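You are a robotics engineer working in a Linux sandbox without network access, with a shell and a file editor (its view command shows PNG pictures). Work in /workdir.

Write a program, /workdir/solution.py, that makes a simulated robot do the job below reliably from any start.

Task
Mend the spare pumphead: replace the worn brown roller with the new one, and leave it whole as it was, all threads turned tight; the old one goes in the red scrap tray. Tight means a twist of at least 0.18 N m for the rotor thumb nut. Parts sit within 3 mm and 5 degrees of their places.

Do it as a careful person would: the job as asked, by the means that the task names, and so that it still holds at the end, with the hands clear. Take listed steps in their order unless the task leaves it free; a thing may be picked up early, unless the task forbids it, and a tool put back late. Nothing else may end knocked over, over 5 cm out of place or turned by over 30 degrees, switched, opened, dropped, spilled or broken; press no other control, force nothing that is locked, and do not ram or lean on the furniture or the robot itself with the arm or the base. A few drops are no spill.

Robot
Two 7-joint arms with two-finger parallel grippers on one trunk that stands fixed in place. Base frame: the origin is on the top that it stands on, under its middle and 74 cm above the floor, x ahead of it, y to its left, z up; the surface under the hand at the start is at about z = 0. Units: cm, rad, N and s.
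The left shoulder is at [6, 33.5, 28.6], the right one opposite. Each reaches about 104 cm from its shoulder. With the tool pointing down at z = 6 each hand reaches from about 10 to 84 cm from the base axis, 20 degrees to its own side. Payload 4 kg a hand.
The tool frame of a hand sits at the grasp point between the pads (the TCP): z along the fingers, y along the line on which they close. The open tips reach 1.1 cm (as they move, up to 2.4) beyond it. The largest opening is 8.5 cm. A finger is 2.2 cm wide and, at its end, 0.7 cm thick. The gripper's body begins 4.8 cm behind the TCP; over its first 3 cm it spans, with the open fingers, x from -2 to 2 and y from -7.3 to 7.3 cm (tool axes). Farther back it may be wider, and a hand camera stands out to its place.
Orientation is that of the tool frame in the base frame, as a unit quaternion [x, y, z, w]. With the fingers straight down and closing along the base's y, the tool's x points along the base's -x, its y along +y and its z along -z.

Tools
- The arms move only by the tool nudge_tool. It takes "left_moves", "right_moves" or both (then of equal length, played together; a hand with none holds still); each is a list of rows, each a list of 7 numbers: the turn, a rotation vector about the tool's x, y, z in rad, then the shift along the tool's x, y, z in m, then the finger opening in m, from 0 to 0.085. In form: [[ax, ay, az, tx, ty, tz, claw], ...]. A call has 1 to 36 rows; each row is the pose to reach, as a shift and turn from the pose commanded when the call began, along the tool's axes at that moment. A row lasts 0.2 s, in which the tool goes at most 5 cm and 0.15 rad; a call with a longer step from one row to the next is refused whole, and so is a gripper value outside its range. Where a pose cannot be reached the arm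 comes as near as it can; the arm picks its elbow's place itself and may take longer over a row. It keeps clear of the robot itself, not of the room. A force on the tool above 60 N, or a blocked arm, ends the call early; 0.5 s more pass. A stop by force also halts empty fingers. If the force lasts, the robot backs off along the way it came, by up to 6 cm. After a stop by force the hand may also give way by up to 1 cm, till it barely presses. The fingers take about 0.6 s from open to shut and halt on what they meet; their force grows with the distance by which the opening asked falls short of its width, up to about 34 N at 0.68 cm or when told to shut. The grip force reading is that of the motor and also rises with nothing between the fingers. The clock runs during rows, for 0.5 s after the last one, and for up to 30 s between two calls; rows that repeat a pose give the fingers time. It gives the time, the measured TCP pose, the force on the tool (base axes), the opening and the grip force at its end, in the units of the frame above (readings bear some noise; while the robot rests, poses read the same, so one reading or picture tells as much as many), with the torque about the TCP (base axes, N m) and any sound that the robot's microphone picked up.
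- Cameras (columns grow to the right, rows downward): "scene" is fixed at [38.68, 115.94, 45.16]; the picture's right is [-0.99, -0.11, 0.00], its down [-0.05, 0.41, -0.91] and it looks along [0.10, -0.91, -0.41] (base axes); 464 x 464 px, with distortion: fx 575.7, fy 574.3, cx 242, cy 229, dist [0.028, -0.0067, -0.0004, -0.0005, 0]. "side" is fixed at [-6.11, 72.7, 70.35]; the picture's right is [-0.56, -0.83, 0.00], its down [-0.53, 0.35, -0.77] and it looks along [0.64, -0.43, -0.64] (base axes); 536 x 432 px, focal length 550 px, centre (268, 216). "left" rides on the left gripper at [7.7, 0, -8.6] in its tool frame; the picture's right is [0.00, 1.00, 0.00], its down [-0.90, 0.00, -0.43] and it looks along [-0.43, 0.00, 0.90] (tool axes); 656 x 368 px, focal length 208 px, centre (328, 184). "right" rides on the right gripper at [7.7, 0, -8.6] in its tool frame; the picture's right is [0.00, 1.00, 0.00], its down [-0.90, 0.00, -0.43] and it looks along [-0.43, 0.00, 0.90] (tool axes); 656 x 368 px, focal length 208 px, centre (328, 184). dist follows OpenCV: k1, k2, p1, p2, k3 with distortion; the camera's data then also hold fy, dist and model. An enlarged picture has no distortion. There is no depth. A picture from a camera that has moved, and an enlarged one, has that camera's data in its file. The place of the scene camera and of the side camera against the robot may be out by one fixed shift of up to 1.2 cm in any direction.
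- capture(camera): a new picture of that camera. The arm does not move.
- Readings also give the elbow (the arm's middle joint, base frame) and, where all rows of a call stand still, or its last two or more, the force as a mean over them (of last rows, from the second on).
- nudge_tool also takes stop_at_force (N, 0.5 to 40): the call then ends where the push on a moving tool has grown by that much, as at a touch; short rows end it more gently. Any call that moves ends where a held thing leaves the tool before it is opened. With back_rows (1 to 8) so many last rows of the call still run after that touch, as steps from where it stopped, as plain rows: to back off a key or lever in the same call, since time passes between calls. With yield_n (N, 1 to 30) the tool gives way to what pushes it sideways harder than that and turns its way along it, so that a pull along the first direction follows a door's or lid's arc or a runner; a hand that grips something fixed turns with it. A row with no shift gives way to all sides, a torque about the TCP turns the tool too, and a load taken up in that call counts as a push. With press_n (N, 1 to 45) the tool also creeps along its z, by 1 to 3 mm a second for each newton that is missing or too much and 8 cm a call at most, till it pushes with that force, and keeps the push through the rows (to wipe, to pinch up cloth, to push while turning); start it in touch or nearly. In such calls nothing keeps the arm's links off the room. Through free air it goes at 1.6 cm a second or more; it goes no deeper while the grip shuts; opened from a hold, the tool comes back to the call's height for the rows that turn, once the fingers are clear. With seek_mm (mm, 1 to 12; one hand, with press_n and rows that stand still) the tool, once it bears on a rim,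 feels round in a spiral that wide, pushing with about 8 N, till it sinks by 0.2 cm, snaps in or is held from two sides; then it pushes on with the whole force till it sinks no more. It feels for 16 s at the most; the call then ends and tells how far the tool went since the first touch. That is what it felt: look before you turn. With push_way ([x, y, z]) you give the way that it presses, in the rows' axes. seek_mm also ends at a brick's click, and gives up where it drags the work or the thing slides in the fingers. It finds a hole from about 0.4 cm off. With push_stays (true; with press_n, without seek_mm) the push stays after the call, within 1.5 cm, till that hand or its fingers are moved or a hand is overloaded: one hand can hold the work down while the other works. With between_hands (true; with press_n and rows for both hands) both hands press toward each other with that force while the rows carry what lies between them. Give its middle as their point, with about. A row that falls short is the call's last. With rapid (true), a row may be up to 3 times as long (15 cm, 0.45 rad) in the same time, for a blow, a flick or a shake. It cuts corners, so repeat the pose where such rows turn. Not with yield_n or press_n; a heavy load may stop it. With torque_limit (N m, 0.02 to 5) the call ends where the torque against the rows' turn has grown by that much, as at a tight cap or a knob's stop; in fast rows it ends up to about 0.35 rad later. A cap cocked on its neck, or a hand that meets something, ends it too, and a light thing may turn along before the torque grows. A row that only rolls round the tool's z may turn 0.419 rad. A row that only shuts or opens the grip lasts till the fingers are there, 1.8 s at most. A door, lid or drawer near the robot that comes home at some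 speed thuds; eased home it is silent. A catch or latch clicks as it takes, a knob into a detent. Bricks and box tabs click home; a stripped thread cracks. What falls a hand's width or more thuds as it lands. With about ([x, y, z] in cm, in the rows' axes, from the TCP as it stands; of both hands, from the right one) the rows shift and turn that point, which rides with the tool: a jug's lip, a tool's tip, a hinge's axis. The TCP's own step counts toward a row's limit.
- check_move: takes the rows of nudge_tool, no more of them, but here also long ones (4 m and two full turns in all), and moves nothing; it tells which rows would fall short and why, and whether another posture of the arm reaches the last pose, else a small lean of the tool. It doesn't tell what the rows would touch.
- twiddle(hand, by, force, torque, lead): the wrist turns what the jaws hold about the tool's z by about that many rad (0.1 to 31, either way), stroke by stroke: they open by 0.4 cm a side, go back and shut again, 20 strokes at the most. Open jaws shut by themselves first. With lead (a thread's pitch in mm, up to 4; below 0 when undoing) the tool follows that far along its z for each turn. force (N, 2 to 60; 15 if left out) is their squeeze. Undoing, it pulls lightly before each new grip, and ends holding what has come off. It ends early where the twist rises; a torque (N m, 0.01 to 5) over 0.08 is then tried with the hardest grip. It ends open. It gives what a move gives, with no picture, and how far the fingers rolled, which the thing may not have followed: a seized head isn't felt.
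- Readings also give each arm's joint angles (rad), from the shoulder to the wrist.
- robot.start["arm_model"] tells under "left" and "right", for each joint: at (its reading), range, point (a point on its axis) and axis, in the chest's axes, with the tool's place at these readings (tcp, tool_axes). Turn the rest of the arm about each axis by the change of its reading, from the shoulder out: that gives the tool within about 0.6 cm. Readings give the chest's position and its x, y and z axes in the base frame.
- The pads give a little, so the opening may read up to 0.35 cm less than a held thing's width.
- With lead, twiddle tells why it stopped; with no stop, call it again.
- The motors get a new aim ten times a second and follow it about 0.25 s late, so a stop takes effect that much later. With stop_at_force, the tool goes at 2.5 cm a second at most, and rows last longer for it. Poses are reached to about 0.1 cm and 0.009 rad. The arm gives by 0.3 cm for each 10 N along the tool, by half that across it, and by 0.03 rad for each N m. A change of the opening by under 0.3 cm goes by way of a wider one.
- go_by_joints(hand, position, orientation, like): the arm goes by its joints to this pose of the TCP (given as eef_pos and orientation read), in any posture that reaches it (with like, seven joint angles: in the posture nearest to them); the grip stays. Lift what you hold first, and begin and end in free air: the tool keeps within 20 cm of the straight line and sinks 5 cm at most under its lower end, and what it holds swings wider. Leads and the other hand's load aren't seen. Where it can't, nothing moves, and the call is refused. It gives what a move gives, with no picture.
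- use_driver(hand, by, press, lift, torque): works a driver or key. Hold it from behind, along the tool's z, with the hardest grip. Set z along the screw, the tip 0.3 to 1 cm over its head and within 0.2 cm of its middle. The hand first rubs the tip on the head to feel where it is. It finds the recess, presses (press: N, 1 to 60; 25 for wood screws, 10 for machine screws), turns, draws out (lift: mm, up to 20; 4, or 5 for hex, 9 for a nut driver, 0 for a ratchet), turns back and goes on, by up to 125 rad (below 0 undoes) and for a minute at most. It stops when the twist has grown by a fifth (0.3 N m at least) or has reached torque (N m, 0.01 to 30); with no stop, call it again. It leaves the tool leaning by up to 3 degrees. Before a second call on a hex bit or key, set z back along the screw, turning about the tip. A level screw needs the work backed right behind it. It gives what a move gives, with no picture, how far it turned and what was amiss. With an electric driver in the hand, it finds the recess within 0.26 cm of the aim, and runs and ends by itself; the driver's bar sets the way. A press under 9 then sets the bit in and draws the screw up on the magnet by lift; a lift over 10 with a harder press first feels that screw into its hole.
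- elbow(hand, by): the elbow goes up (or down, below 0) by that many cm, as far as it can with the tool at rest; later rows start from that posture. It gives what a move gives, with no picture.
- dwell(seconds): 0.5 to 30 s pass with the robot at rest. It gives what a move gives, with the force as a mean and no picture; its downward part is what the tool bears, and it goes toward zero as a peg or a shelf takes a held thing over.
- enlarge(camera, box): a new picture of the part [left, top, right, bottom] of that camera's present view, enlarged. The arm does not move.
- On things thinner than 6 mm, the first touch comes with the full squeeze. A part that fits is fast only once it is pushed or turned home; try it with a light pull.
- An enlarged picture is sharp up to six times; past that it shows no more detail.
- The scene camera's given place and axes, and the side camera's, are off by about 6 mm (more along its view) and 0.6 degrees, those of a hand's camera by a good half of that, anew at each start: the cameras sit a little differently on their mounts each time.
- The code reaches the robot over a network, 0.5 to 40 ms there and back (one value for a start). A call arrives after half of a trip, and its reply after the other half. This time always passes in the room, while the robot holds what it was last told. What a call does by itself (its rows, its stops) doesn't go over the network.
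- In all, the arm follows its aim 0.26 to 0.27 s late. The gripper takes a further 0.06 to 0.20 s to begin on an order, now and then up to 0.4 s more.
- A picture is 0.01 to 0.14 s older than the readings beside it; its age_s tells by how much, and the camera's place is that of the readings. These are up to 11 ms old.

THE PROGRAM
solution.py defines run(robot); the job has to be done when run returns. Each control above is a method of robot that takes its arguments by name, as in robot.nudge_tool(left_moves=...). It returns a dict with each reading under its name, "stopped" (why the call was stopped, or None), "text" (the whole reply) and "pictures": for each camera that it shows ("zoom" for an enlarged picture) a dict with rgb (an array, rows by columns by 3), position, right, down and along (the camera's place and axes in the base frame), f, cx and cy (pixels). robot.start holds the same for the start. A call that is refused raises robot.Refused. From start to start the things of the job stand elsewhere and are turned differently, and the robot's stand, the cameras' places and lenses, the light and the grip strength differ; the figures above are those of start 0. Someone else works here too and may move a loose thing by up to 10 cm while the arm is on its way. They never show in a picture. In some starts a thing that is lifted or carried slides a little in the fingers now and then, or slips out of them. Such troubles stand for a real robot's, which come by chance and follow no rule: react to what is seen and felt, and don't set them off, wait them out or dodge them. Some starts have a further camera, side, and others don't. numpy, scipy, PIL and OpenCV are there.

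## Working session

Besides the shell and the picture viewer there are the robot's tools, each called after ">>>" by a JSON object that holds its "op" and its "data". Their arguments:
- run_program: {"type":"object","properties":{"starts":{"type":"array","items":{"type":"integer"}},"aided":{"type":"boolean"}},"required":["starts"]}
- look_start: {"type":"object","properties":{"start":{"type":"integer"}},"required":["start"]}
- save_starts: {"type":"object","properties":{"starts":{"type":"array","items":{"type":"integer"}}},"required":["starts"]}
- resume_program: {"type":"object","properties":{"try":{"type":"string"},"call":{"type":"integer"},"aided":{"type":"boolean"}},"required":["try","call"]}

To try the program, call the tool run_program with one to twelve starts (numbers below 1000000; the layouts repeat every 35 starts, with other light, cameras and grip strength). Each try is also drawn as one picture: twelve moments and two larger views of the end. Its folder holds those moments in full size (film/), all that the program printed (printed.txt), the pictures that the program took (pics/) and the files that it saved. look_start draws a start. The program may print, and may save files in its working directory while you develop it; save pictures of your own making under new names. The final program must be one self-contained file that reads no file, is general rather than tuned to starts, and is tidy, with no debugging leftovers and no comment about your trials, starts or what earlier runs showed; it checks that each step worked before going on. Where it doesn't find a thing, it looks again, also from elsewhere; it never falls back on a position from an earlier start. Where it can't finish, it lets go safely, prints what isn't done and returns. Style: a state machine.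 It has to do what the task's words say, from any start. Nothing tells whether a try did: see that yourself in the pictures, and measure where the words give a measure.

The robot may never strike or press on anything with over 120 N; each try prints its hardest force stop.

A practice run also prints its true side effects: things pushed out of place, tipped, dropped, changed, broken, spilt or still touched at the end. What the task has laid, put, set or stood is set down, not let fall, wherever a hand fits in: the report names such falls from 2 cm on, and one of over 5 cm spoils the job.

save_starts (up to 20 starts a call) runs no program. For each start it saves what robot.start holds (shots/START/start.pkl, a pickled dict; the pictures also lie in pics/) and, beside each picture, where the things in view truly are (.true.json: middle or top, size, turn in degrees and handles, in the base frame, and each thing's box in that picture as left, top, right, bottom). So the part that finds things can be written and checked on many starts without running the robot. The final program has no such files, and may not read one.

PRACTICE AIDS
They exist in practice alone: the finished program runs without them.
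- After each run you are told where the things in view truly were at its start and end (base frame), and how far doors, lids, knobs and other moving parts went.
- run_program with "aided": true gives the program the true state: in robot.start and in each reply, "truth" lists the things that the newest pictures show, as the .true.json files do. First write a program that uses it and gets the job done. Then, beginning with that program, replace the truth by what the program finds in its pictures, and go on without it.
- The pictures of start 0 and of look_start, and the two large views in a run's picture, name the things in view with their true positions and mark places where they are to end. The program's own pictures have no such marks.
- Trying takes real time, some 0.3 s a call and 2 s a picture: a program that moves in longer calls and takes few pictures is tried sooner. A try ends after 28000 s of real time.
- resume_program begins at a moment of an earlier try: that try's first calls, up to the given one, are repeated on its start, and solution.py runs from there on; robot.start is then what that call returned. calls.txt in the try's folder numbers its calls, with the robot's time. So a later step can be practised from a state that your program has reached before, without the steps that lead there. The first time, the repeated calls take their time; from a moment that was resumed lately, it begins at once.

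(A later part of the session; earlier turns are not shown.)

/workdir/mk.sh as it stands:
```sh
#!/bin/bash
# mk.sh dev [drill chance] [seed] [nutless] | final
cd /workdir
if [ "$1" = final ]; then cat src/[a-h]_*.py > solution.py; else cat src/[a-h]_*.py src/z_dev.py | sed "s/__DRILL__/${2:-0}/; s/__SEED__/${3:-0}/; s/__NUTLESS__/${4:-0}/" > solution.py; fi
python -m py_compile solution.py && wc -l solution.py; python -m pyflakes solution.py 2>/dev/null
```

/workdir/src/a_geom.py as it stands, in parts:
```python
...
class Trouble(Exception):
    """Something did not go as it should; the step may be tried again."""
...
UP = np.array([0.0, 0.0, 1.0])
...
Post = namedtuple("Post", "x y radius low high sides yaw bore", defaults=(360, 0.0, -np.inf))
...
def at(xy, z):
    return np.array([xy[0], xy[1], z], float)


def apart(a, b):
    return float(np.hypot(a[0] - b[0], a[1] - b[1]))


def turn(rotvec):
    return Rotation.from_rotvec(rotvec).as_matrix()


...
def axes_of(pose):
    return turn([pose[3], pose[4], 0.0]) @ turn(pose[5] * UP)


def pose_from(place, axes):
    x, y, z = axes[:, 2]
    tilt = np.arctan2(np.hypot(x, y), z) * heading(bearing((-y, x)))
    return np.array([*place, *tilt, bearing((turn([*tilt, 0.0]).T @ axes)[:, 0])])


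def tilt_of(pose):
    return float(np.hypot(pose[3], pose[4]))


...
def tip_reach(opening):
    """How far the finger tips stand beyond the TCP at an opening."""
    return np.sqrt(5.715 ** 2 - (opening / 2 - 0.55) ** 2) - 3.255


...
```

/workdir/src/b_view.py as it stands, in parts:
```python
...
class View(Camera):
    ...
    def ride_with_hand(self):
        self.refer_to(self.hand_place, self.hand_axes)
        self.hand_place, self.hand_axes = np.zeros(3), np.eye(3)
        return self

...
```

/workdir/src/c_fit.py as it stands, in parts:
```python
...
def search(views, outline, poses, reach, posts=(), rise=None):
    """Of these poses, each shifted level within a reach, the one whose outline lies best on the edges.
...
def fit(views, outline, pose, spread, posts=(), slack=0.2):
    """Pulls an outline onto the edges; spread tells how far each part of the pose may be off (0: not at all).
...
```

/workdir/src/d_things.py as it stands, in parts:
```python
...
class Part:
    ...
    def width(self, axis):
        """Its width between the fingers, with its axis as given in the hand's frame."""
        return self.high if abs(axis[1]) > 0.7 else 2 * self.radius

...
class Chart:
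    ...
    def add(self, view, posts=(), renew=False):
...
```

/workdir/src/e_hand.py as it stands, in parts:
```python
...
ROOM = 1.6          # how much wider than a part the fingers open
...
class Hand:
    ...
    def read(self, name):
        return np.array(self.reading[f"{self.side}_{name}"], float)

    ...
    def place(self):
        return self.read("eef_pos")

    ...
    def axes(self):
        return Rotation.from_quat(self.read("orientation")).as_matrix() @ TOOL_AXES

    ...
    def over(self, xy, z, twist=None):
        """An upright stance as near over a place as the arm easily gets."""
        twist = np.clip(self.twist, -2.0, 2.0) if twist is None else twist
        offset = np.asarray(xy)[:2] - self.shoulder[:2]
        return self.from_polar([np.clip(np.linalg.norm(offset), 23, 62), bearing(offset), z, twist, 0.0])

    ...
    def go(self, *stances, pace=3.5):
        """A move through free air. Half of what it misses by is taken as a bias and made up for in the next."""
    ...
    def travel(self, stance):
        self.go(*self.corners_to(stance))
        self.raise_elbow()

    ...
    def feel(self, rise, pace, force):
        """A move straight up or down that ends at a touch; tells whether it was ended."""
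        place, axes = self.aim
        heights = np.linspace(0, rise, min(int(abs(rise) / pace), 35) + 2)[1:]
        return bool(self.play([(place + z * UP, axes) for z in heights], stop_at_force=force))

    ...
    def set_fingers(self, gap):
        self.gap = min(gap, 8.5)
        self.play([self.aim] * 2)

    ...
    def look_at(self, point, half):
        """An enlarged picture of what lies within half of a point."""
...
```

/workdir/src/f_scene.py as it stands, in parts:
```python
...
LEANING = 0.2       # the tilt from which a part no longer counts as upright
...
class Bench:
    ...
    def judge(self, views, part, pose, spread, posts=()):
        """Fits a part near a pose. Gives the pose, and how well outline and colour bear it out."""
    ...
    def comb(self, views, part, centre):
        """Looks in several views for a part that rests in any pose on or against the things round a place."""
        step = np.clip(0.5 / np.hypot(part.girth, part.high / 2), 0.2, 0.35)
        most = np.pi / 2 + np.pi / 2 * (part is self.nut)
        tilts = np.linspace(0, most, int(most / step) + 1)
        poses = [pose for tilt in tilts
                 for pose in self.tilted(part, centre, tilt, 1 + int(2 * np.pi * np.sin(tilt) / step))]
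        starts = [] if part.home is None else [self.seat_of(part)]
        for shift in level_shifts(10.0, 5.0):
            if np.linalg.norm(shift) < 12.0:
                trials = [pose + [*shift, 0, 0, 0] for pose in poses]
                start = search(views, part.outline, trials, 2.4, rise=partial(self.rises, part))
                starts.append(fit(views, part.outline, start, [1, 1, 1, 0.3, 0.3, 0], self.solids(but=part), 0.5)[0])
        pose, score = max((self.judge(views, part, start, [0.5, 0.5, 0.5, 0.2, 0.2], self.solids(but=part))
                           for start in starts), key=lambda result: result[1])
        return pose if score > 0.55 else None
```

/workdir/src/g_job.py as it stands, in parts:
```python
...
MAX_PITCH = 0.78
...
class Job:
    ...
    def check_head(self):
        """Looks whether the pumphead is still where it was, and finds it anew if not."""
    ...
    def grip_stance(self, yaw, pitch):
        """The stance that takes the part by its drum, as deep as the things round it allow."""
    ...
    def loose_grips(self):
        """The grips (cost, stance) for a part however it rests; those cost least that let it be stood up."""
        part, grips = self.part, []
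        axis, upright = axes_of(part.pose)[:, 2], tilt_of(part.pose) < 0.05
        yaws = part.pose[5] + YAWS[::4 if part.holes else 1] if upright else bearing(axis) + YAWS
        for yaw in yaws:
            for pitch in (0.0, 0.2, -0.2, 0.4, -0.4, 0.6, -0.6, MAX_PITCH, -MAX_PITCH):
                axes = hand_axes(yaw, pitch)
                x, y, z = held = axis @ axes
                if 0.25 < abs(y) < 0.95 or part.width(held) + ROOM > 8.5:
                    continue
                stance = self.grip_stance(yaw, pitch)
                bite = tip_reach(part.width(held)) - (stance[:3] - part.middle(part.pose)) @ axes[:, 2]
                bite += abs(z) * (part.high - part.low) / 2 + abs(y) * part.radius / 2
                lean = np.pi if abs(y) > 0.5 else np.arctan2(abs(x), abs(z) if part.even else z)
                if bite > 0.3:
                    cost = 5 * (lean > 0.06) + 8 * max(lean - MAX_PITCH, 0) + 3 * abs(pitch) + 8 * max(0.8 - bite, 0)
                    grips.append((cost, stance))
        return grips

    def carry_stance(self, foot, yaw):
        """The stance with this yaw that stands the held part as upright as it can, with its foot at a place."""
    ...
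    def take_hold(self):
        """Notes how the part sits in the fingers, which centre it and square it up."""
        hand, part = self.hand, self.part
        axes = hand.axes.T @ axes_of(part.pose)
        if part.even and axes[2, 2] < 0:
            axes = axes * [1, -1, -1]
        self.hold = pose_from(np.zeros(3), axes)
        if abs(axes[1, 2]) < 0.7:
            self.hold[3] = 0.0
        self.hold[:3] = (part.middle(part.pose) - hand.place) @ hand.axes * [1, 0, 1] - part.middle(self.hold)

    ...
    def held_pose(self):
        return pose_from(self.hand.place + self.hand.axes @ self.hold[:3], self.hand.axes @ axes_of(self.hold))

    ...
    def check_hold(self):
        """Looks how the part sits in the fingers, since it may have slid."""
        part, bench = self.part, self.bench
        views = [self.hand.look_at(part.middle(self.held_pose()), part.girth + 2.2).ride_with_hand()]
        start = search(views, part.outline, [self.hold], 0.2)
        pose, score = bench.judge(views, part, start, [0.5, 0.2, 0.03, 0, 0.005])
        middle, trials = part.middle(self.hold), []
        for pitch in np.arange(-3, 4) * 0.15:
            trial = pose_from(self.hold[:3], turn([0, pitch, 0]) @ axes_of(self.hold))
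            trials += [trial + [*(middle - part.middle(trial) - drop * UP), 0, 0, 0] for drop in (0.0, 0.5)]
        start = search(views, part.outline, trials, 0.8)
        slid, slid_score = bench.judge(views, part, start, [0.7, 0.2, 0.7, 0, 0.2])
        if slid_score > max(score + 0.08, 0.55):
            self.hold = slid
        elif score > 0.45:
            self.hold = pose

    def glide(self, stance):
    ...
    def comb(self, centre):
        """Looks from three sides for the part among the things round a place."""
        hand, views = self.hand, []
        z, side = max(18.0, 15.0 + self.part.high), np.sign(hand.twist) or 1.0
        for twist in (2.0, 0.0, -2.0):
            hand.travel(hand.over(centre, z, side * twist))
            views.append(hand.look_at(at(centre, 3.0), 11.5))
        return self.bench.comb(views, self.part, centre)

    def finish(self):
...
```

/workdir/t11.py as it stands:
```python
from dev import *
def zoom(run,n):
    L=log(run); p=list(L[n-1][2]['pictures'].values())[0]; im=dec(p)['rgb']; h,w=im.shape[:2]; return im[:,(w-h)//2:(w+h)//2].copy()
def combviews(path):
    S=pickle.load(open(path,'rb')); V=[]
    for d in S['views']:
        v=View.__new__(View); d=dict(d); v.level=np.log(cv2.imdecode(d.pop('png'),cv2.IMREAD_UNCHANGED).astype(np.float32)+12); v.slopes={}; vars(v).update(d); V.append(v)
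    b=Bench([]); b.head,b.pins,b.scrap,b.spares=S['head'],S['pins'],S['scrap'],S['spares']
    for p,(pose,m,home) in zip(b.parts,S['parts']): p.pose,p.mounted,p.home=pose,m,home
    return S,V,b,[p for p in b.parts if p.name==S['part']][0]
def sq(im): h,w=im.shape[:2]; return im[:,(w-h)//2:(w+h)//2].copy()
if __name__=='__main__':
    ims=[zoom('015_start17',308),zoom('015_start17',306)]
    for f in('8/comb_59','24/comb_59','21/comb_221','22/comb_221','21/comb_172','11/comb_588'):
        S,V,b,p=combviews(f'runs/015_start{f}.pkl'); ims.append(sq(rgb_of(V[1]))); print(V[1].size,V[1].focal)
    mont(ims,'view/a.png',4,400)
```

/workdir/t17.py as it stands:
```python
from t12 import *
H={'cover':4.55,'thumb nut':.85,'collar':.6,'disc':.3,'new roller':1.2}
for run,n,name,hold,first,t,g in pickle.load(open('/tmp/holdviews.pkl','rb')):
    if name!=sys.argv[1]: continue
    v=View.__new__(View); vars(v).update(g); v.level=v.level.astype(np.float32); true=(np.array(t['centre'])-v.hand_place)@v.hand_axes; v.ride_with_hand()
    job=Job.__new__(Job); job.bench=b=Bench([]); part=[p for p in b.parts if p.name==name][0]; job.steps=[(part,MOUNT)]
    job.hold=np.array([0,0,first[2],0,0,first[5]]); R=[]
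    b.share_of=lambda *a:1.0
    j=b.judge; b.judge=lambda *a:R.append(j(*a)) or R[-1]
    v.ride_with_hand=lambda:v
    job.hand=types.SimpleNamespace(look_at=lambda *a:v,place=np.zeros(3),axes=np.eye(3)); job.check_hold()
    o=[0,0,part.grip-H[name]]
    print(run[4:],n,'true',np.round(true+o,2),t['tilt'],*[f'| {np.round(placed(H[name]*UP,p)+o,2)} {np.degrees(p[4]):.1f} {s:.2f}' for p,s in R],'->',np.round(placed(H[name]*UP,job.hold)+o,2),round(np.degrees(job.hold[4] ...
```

```bash
cd /workdir; python - <<'EOF'
def sub(p,a,b):
    s=open(p).read(); assert s.count(a)==1,(p,a,s.count(a)); open(p,'w').write(s.replace(a,b))
g='src/g_job.py'
sub('src/f_scene.py','return pose if score > 0.55 else None','return pose if score > 0.62 else None')
sub(g,'''                x, y, z = held = axis @ axes
                if 0.25 < abs(y) < 0.95 or part.width(held) + ROOM > 8.5:
                    continue
                stance = self.grip_stance(yaw, pitch)
                bite = tip_reach(part.width(held)) - (stance[:3] - part.middle(part.pose)) @ axes[:, 2]
                bite += abs(z) * (part.high - part.low) / 2 + abs(y) * part.radius / 2
                lean = np.pi if abs(y) > 0.5 else np.arctan2(abs(x), abs(z) if part.even else z)
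                if bite > 0.3:
                    cost = 5 * (lean > 0.06) + 8 * max(lean - MAX_PITCH, 0) + 3 * abs(pitch) + 8 * max(0.8 - bite, 0)
                    grips.append((cost, stance))
''','''                x, y, z = held = axis @ axes
                by_ends = abs(y) > 0.95
                skew = 0.0 if by_ends else abs(y) * (part.radius + ROOM / 2)
                if skew > 0.45 or part.width(held) + ROOM > 8.5:
                    continue
                stance = self.grip_stance(yaw, pitch)
                bite = tip_reach(part.width(held)) - (stance[:3] - part.middle(part.pose)) @ axes[:, 2]
                bite += part.radius / 2 if by_ends else abs(z) * (part.high - part.low) / 2
                lean = np.pi if by_ends else np.arctan2(abs(x), abs(z) if part.even else z)
                if bite > 0.0:
                    cost = 5 * (lean > 0.06) + 8 * max(lean - MAX_PITCH, 0) + 3 * abs(pitch)
                    grips.append((cost + 8 * max(0.8 - bite, 0) + 6 * skew, stance))
''')
sub(g,'''        """Looks how the part sits in the fingers, since it may have slid."""
        part, bench = self.part, self.bench
        views = [self.hand.look_at(part.middle(self.held_pose()), part.girth + 2.2).ride_with_hand()]
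        start = search(views, part.outline, [self.hold], 0.2)
        pose, score = bench.judge(views, part, start, [0.5, 0.2, 0.03, 0, 0.005])
        middle, trials = part.middle(self.hold), []
        for pitch in np.arange(-3, 4) * 0.15:
            trial = pose_from(self.hold[:3], turn([0, pitch, 0]) @ axes_of(self.hold))
            trials += [trial + [*(middle - part.middle(trial) - drop * UP), 0, 0, 0] for drop in (0.0, 0.5)]
        start = search(views, part.outline, trials, 0.8)
        slid, slid_score = bench.judge(views, part, start, [0.7, 0.2, 0.7, 0, 0.2])
        if slid_score > max(score + 0.08, 0.55):
            self.hold = slid
        elif score > 0.45:
            self.hold = pose
''','''        """Looks how the part sits in the fingers: as it was taken, or slid, or slid and tipped."""
        part, hold, best_score = self.part, self.hold, 0.5
        views = [self.hand.look_at(part.middle(self.held_pose()), part.girth + 2.2).ride_with_hand()]
        for slide, tip in ((0.0, 0.0), (0.8, 0.0), (0.8, 0.45)):
            trials = []
            for pitch in np.arange(-tip, tip + 0.01, 0.15):
                trial = pose_from(hold[:3], turn([0, pitch, 0]) @ axes_of(hold))
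                trial[:3] += part.middle(hold) - part.middle(trial)
                trials += [trial - [0, 0, drop, 0, 0, 0] for drop in np.arange(0, slide + 0.01, 0.4)]
            start = search(views, part.outline, trials, max(slide, 0.2))
            pose, score = self.bench.judge(views, part, start, [0.6, 0.2, 0.03 + slide, 0, 0.005 + tip / 2])
            if score > best_score:
                self.hold, best_score = pose, score + 0.08
''')
sub(g,'''        hand, part = self.hand, self.part
        self.failed_yaws.append(stance[3])
        if hand.feel(stance[2] - hand.place[2], 0.4, 6) and hand.place[2] > stance[2] + 0.3:
            raise Trouble(f"the fingers met something over the {part.name}")
        hand.set_fingers(0.0)
''','''        """Goes down to a stance and shuts the fingers; round a thin part that leans, as deep as they go."""
        hand, part = self.hand, self.part
        self.failed_yaws.append(stance[3])
        touched = hand.feel(stance[2] - hand.place[2], 0.4, 6)
        if touched and hand.place[2] > stance[2] + 0.5:
            raise Trouble(f"the fingers met something over the {part.name}")
        if not touched and part.high < 1.0 and tilt_of(part.pose) > LEANING:
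            hand.set_fingers(hand.gap - ROOM / 2)
            hand.feel(-0.6, 0.08, 3)
        hand.set_fingers(0.0)
''')
sub(g,'''        hand, views = self.hand, []
        z, side = max(18.0, 15.0 + self.part.high), np.sign(hand.twist) or 1.0
        for twist in (2.0, 0.0, -2.0):
            hand.travel(hand.over(centre, z, side * twist))
            views.append(hand.look_at(at(centre, 3.0), 11.5))
        return self.bench.comb(views, self.part, centre)
''','''        hand, part, views = self.hand, self.part, []
        z, side = max(18.0, 15.0 + part.high), np.sign(hand.twist) or 1.0
        for twist in (2.0, 0.0, -2.0):
            hand.travel(hand.over(centre, z, side * twist))
            views.append(hand.look_at(at(centre, 3.0), 10.5 + part.girth))
        if centre is self.bench.head:
            self.check_head()
        return self.bench.comb(views, part, centre)
''')
EOF
python t17.py cover | awk '{print $1,$2,$3,$4,$5,$6,$7,$8, $(NF-4),$(NF-3),$(NF-2),$(NF-1),$NF}' | head -40 | tail -16; python t17.py 'thumb nut' | cut -c1-190 | tail -22
```

```text
start35 319 true [-0.1 0.02 0. ] 0 -> [-0.11 0.04 -0.03] 0.0
start35 339 true [-0.12 0.03 -0.09] 0 | -> [-0.09 0.02 -0.09] 0.0
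start36 268 true [ 0.08 -0.01 0.02] 0 [ 0.09 -0. 0.08] -0.0
start37 266 true [ 0.01 0.02 -0.01] 0 -> [-0.03 -0.08 0.03] 0.1
start38 229 true [ 0.01 0.16 -0.04] 0 -> [-0.02 -0.01 -0.07] -0.0
start40 245 true [ 0.17 -0. -0.63] 0 [ 0.07 0.01 -0.56] 0.0
start40 265 true [0.24 0.05 0.12] 0 | -> [0.14 0.02 0.07] 0.0
start42 264 true [-0.08 0.01 -0.03] 0 | -> [-0.04 0. -0.06] -0.2
start42 285 true [-0.09 0. 0.11] 0 | -> [-0.07 -0.02 0.06] -0.1
start42 310 true [-0.21 0.03 -0.07] 0 | [-0.08 -0. -0.1 ] -0.1
start43 246 true [-0.23 0.09 0.09] 0 | -> [-0.18 0.02 0.14] -0.1
start45 251 true [-0.08 0.09 -0.03] 0 | -> [-0.1 -0.02 0.02] -0.0
start46 233 true [ 0.14 -0.05 0.02] 1 [ 0.01 -0. 0.14] -0.5
start47 229 true [0.01 0.09 0.02] 0 | -> [-0.11 -0.04 -0.03] -0.1
start48 237 true [ 0.27 -0.11 -0.09] 1 [ 0.2 -0. -0.04] 0.0
start58 265 true [ 0.15 0.07 -0.03] 0 [ 0.09 0.01 -0.05] -0.1
start27 240 true [ 0.01 -0.    0.07] 1 | [-0.11 -0.02  0.01] -0.0 0.96 | [-0.17 -0.02  0.09] -0.0 0.97 | [-0.14 -0.02  0.06] -0.8 0.96 -> [-0.11 -0.02  0.01] -0.0
start28 214 true [-0.18  0.05 -0.05] 0 | [-0.21 -0.05 -0.06] -0.0 0.89 | [-0.24 -0.05 -0.02] -0.0 0.90 | [-0.22 -0.05 -0.04] -0.8 0.88 -> [-0.21 -0.05 -0.06] -0.0
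start29 202 true [-0.12  0.07  0.04] 1 | [-0.03 -0.06  0.01] -0.0 0.92 | [-0.1  -0.06  0.09] 0.0 0.93 | [-0.11 -0.06  0.1 ] 0.1 0.92 -> [-0.03 -0.06  0.01] -0.0
start30 217 true [0.05 0.14 0.27] 0 | [0.19 0.03 0.03] -0.0 0.74 | [-0.16  0.01  0.39] -0.0 1.00 | [-0.14  0.01  0.37] -0.5 0.98 -> [-0.16  0.01  0.39] -0.0
start31 200 true [0.02 0.06 0.09] 1 | [0.   0.03 0.06] -0.0 0.85 | [-0.12  0.02  0.22] -0.0 0.98 | [-0.1   0.03  0.19] -0.9 0.96 -> [-0.12  0.02  0.22] -0.0
start32 205 true [ 0.07 -0.15  0.17] 2 | [ 0.12 -0.03  0.11] -0.0 0.87 | [ 0.02 -0.04  0.22] -0.0 0.96 | [ 0.03 -0.04  0.21] -0.4 0.96 -> [ 0.02 -0.04  0.22] -0.0
start33 217 true [-0.05  0.1  -0.03] 0 | [-0.03 -0.01 -0.02] -0.0 0.89 | [-0.16  0.01  0.16] -0.0 0.91 | [-0.12  0.    0.11] -1.0 0.91 -> [-0.03 -0.01 -0.02] -0.0
start34 225 true [-0.04  0.07 -0.09] 1 | [ 0.18 -0.05 -0.07] -0.0 0.91 | [ 0.14 -0.05 -0.02] 0.0 0.98 | [ 0.14 -0.05 -0.01] 0.1 0.98 -> [ 0.18 -0.05 -0.07] -0.0
start6 224 true [ 0.   -0.05  0.03] 1 | [ 0.05 -0.03 -0.02] 0.0 0.92 | [ 0.09 -0.03 -0.07] 0.0 0.92 | [ 0.09 -0.03 -0.07] -0.0 0.92 -> [ 0.05 -0.03 -0.02] 0.0
start9 217 true [-0.18  0.08  0.34] 0 | [ 0.29 -0.01  0.1 ] 0.0 0.68 | [-0.1  -0.02  0.47] -0.0 0.97 | [-0.04 -0.02  0.42] -1.1 0.97 -> [-0.1  -0.02  0.47] -0.0
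start35 208 true [0.19 0.04 0.11] 1 | [0.17 0.02 0.07] -0.0 0.87 | [0.11 0.03 0.14] 0.0 0.94 | [0.11 0.03 0.15] 0.3 0.94 -> [0.17 0.02 0.07] -0.0
start36 235 true [ 0.01 -0.01 -0.06] 1 | [ 0.02 -0.01 -0.05] -0.0 0.93 | [-0.07 -0.    0.06] -0.0 0.97 | [-0.04 -0.    0.04] -0.8 0.93 -> [ 0.02 -0.01 -0.05] -0.0
start37 237 true [-0.15  0.07 -0.05] 2 | [-0.12 -0.02 -0.1 ] -0.0 0.89 | [-0.21 -0.02  0.  ] -0.0 0.91 | [-0.2  -0.02 -0.  ] -0.1 0.91 -> [-0.12 -0.02 -0.1 ] -0.0
start38 200 true [-0.16 -0.1  -0.01] 1 | [-0.14 -0.05  0.02] -0.0 0.92 | [-0.22 -0.04  0.13] -0.0 0.98 | [-0.2  -0.04  0.1 ] -0.6 0.98 -> [-0.14 -0.05  0.02] -0.0
start40 212 true [-0.24 -0.03  0.13] 1 | [-0.11  0.    0.08] -0.0 0.97 | [-0.21 -0.01  0.19] 0.0 0.96 | [-0.21 -0.01  0.2 ] 0.2 0.96 -> [-0.11  0.    0.08] -0.0
start42 226 true [0.31 0.   0.16] 0 | [0.02 0.02 0.13] 0.0 0.92 | [0.06 0.02 0.08] 0.0 0.94 | [0.05 0.02 0.09] 0.1 0.94 -> [0.02 0.02 0.13] 0.0
start43 217 true [ 0.06 -0.1   0.01] 0 | [ 0.12 -0.    0.01] -0.0 0.93 | [ 0.05 -0.    0.1 ] -0.0 0.96 | [ 0.05 -0.    0.1 ] -0.2 0.96 -> [ 0.12 -0.    0.01] -0.0
start45 213 true [ 0.02 -0.06  0.11] 0 | [ 0.11 -0.    0.07] -0.0 0.91 | [ 0.04 -0.01  0.15] 0.0 0.90 | [ 0.01 -0.01  0.19] 0.4 0.90 -> [ 0.11 -0.    0.07] -0.0
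start46 204 true [-0.18  0.07  0.04] 1 | [-0.05  0.    0.03] 0.0 0.67 | [-0.3  -0.01  0.28] -0.0 0.97 | [-0.26 -0.01  0.23] -1.3 0.89 -> [-0.3  -0.01  0.28] -0.0
start47 198 true [-0.2  -0.07  0.09] 1 | [0.02 0.03 0.05] -0.0 0.87 | [-0.17  0.    0.28] -0.0 0.97 | [-0.15  0.    0.25] -1.1 0.94 -> [-0.17  0.    0.28] -0.0
start48 205 true [-0.2   0.03  0.25] 1 | [ 0.01 -0.    0.11] -0.0 0.84 | [-0.16 -0.    0.3 ] -0.0 0.85 | [-0.15 -0.    0.29] -0.3 0.89 -> [ 0.01 -0.    0.11] -0.0
start58 235 true [-0.07  0.05  0.1 ] 1 | [-0.02  0.    0.1 ] -0.0 0.95 | [-0.15  0.01  0.24] -0.0 0.96 | [-0.11  0.    0.2 ] -0.7 0.94 -> [-0.02  0.    0.1 ] -0.0
```

```bash
cd /workdir; sed -i 's/        if centre is self.bench.head:/        if apart(centre, self.bench.head) < 1.0:/' src/g_job.py; cat > t21.py <<'EOF'
from t11 import *
seen=set()
for f in sorted(glob.glob('runs/0*/comb_*.pkl')):
    S,V,b,p=combviews(f)
    if apart(S['centre'],b.head)>1 or (f.split('/')[1],p.name) in seen: continue
    seen.add((f.split('/')[1],p.name)); o=[]
    for v in V:
        posts=[Post(*b.head[:2],1.5,7.0,12.1 if b.cover.mounted else 9.5)]
        pose,sh=fit([v],body_outline,search([v],body_outline,[b.head],.5,posts),[1,1,0,0,0,.1],posts,.3); o.append(f'{sh:.2f}/{apart(pose,b.head):.2f}')
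    print(f[14:-4],p.name,*o)
EOF
python t21.py; sed -n '/^_glide = /,/^Job.glide/p' src/z_dev.py | head -3
```

```text
11/comb_168 collar 0.86/0.15 0.77/0.04 0.86/0.10
11/comb_222 disc 0.68/0.07 0.78/0.01 0.69/0.09
11/comb_56 cover 0.74/0.06 0.69/0.02 0.87/0.05
12/comb_114 cover 0.53/0.36 0.77/0.42 0.64/0.41
13/comb_118 cover 0.82/0.03 0.71/0.02 0.78/0.04
13/comb_216 collar 0.94/0.03 0.76/0.06 0.82/0.02
14/comb_173 collar 0.94/0.06 0.86/0.05 0.84/0.06
14/comb_213 disc 0.78/0.07 0.83/0.05 0.88/0.08
14/comb_60 cover 0.79/0.04 0.76/0.01 0.81/0.04
16/comb_124 cover 0.79/0.31 0.78/0.18 0.86/0.24
17/comb_156 collar 0.91/0.05 0.85/0.04 0.88/0.06
17/comb_211 disc 0.78/0.13 0.81/0.03 0.84/0.06
17/comb_62 cover 0.79/0.15 0.70/0.03 0.90/0.02
18/comb_129 cover 0.81/0.13 0.79/0.11 0.92/0.18
19/comb_128 collar 0.90/0.04 0.72/0.04 0.86/0.02
21/comb_172 disc 0.86/0.06 0.84/0.01 0.78/0.01
21/comb_221 worn roller 0.94/0.02 0.85/0.03 0.78/0.01
21/comb_83 thumb nut 0.78/0.03 0.83/0.03 0.93/0.02
22/comb_185 disc 0.84/0.07 0.79/0.07 0.85/0.06
22/comb_68 cover 0.94/0.04 0.81/0.04 0.90/0.04
24/comb_119 cover 0.83/0.40 0.73/0.44 0.66/0.21
8/comb_111 cover 0.80/0.33 0.77/0.32 0.82/0.06
27/comb_120 disc 0.92/0.05 0.75/0.05 0.76/0.04
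_glide = Job.glide
def _glide_drill(self, stance):
    rec = _REC[0]; key = len(self.steps)
```

```bash
cd /workdir; ./mk.sh dev 0.22 5; mkdir -p old/v2b; cp src/* old/v2b/
```

```text
1683 solution.py
```

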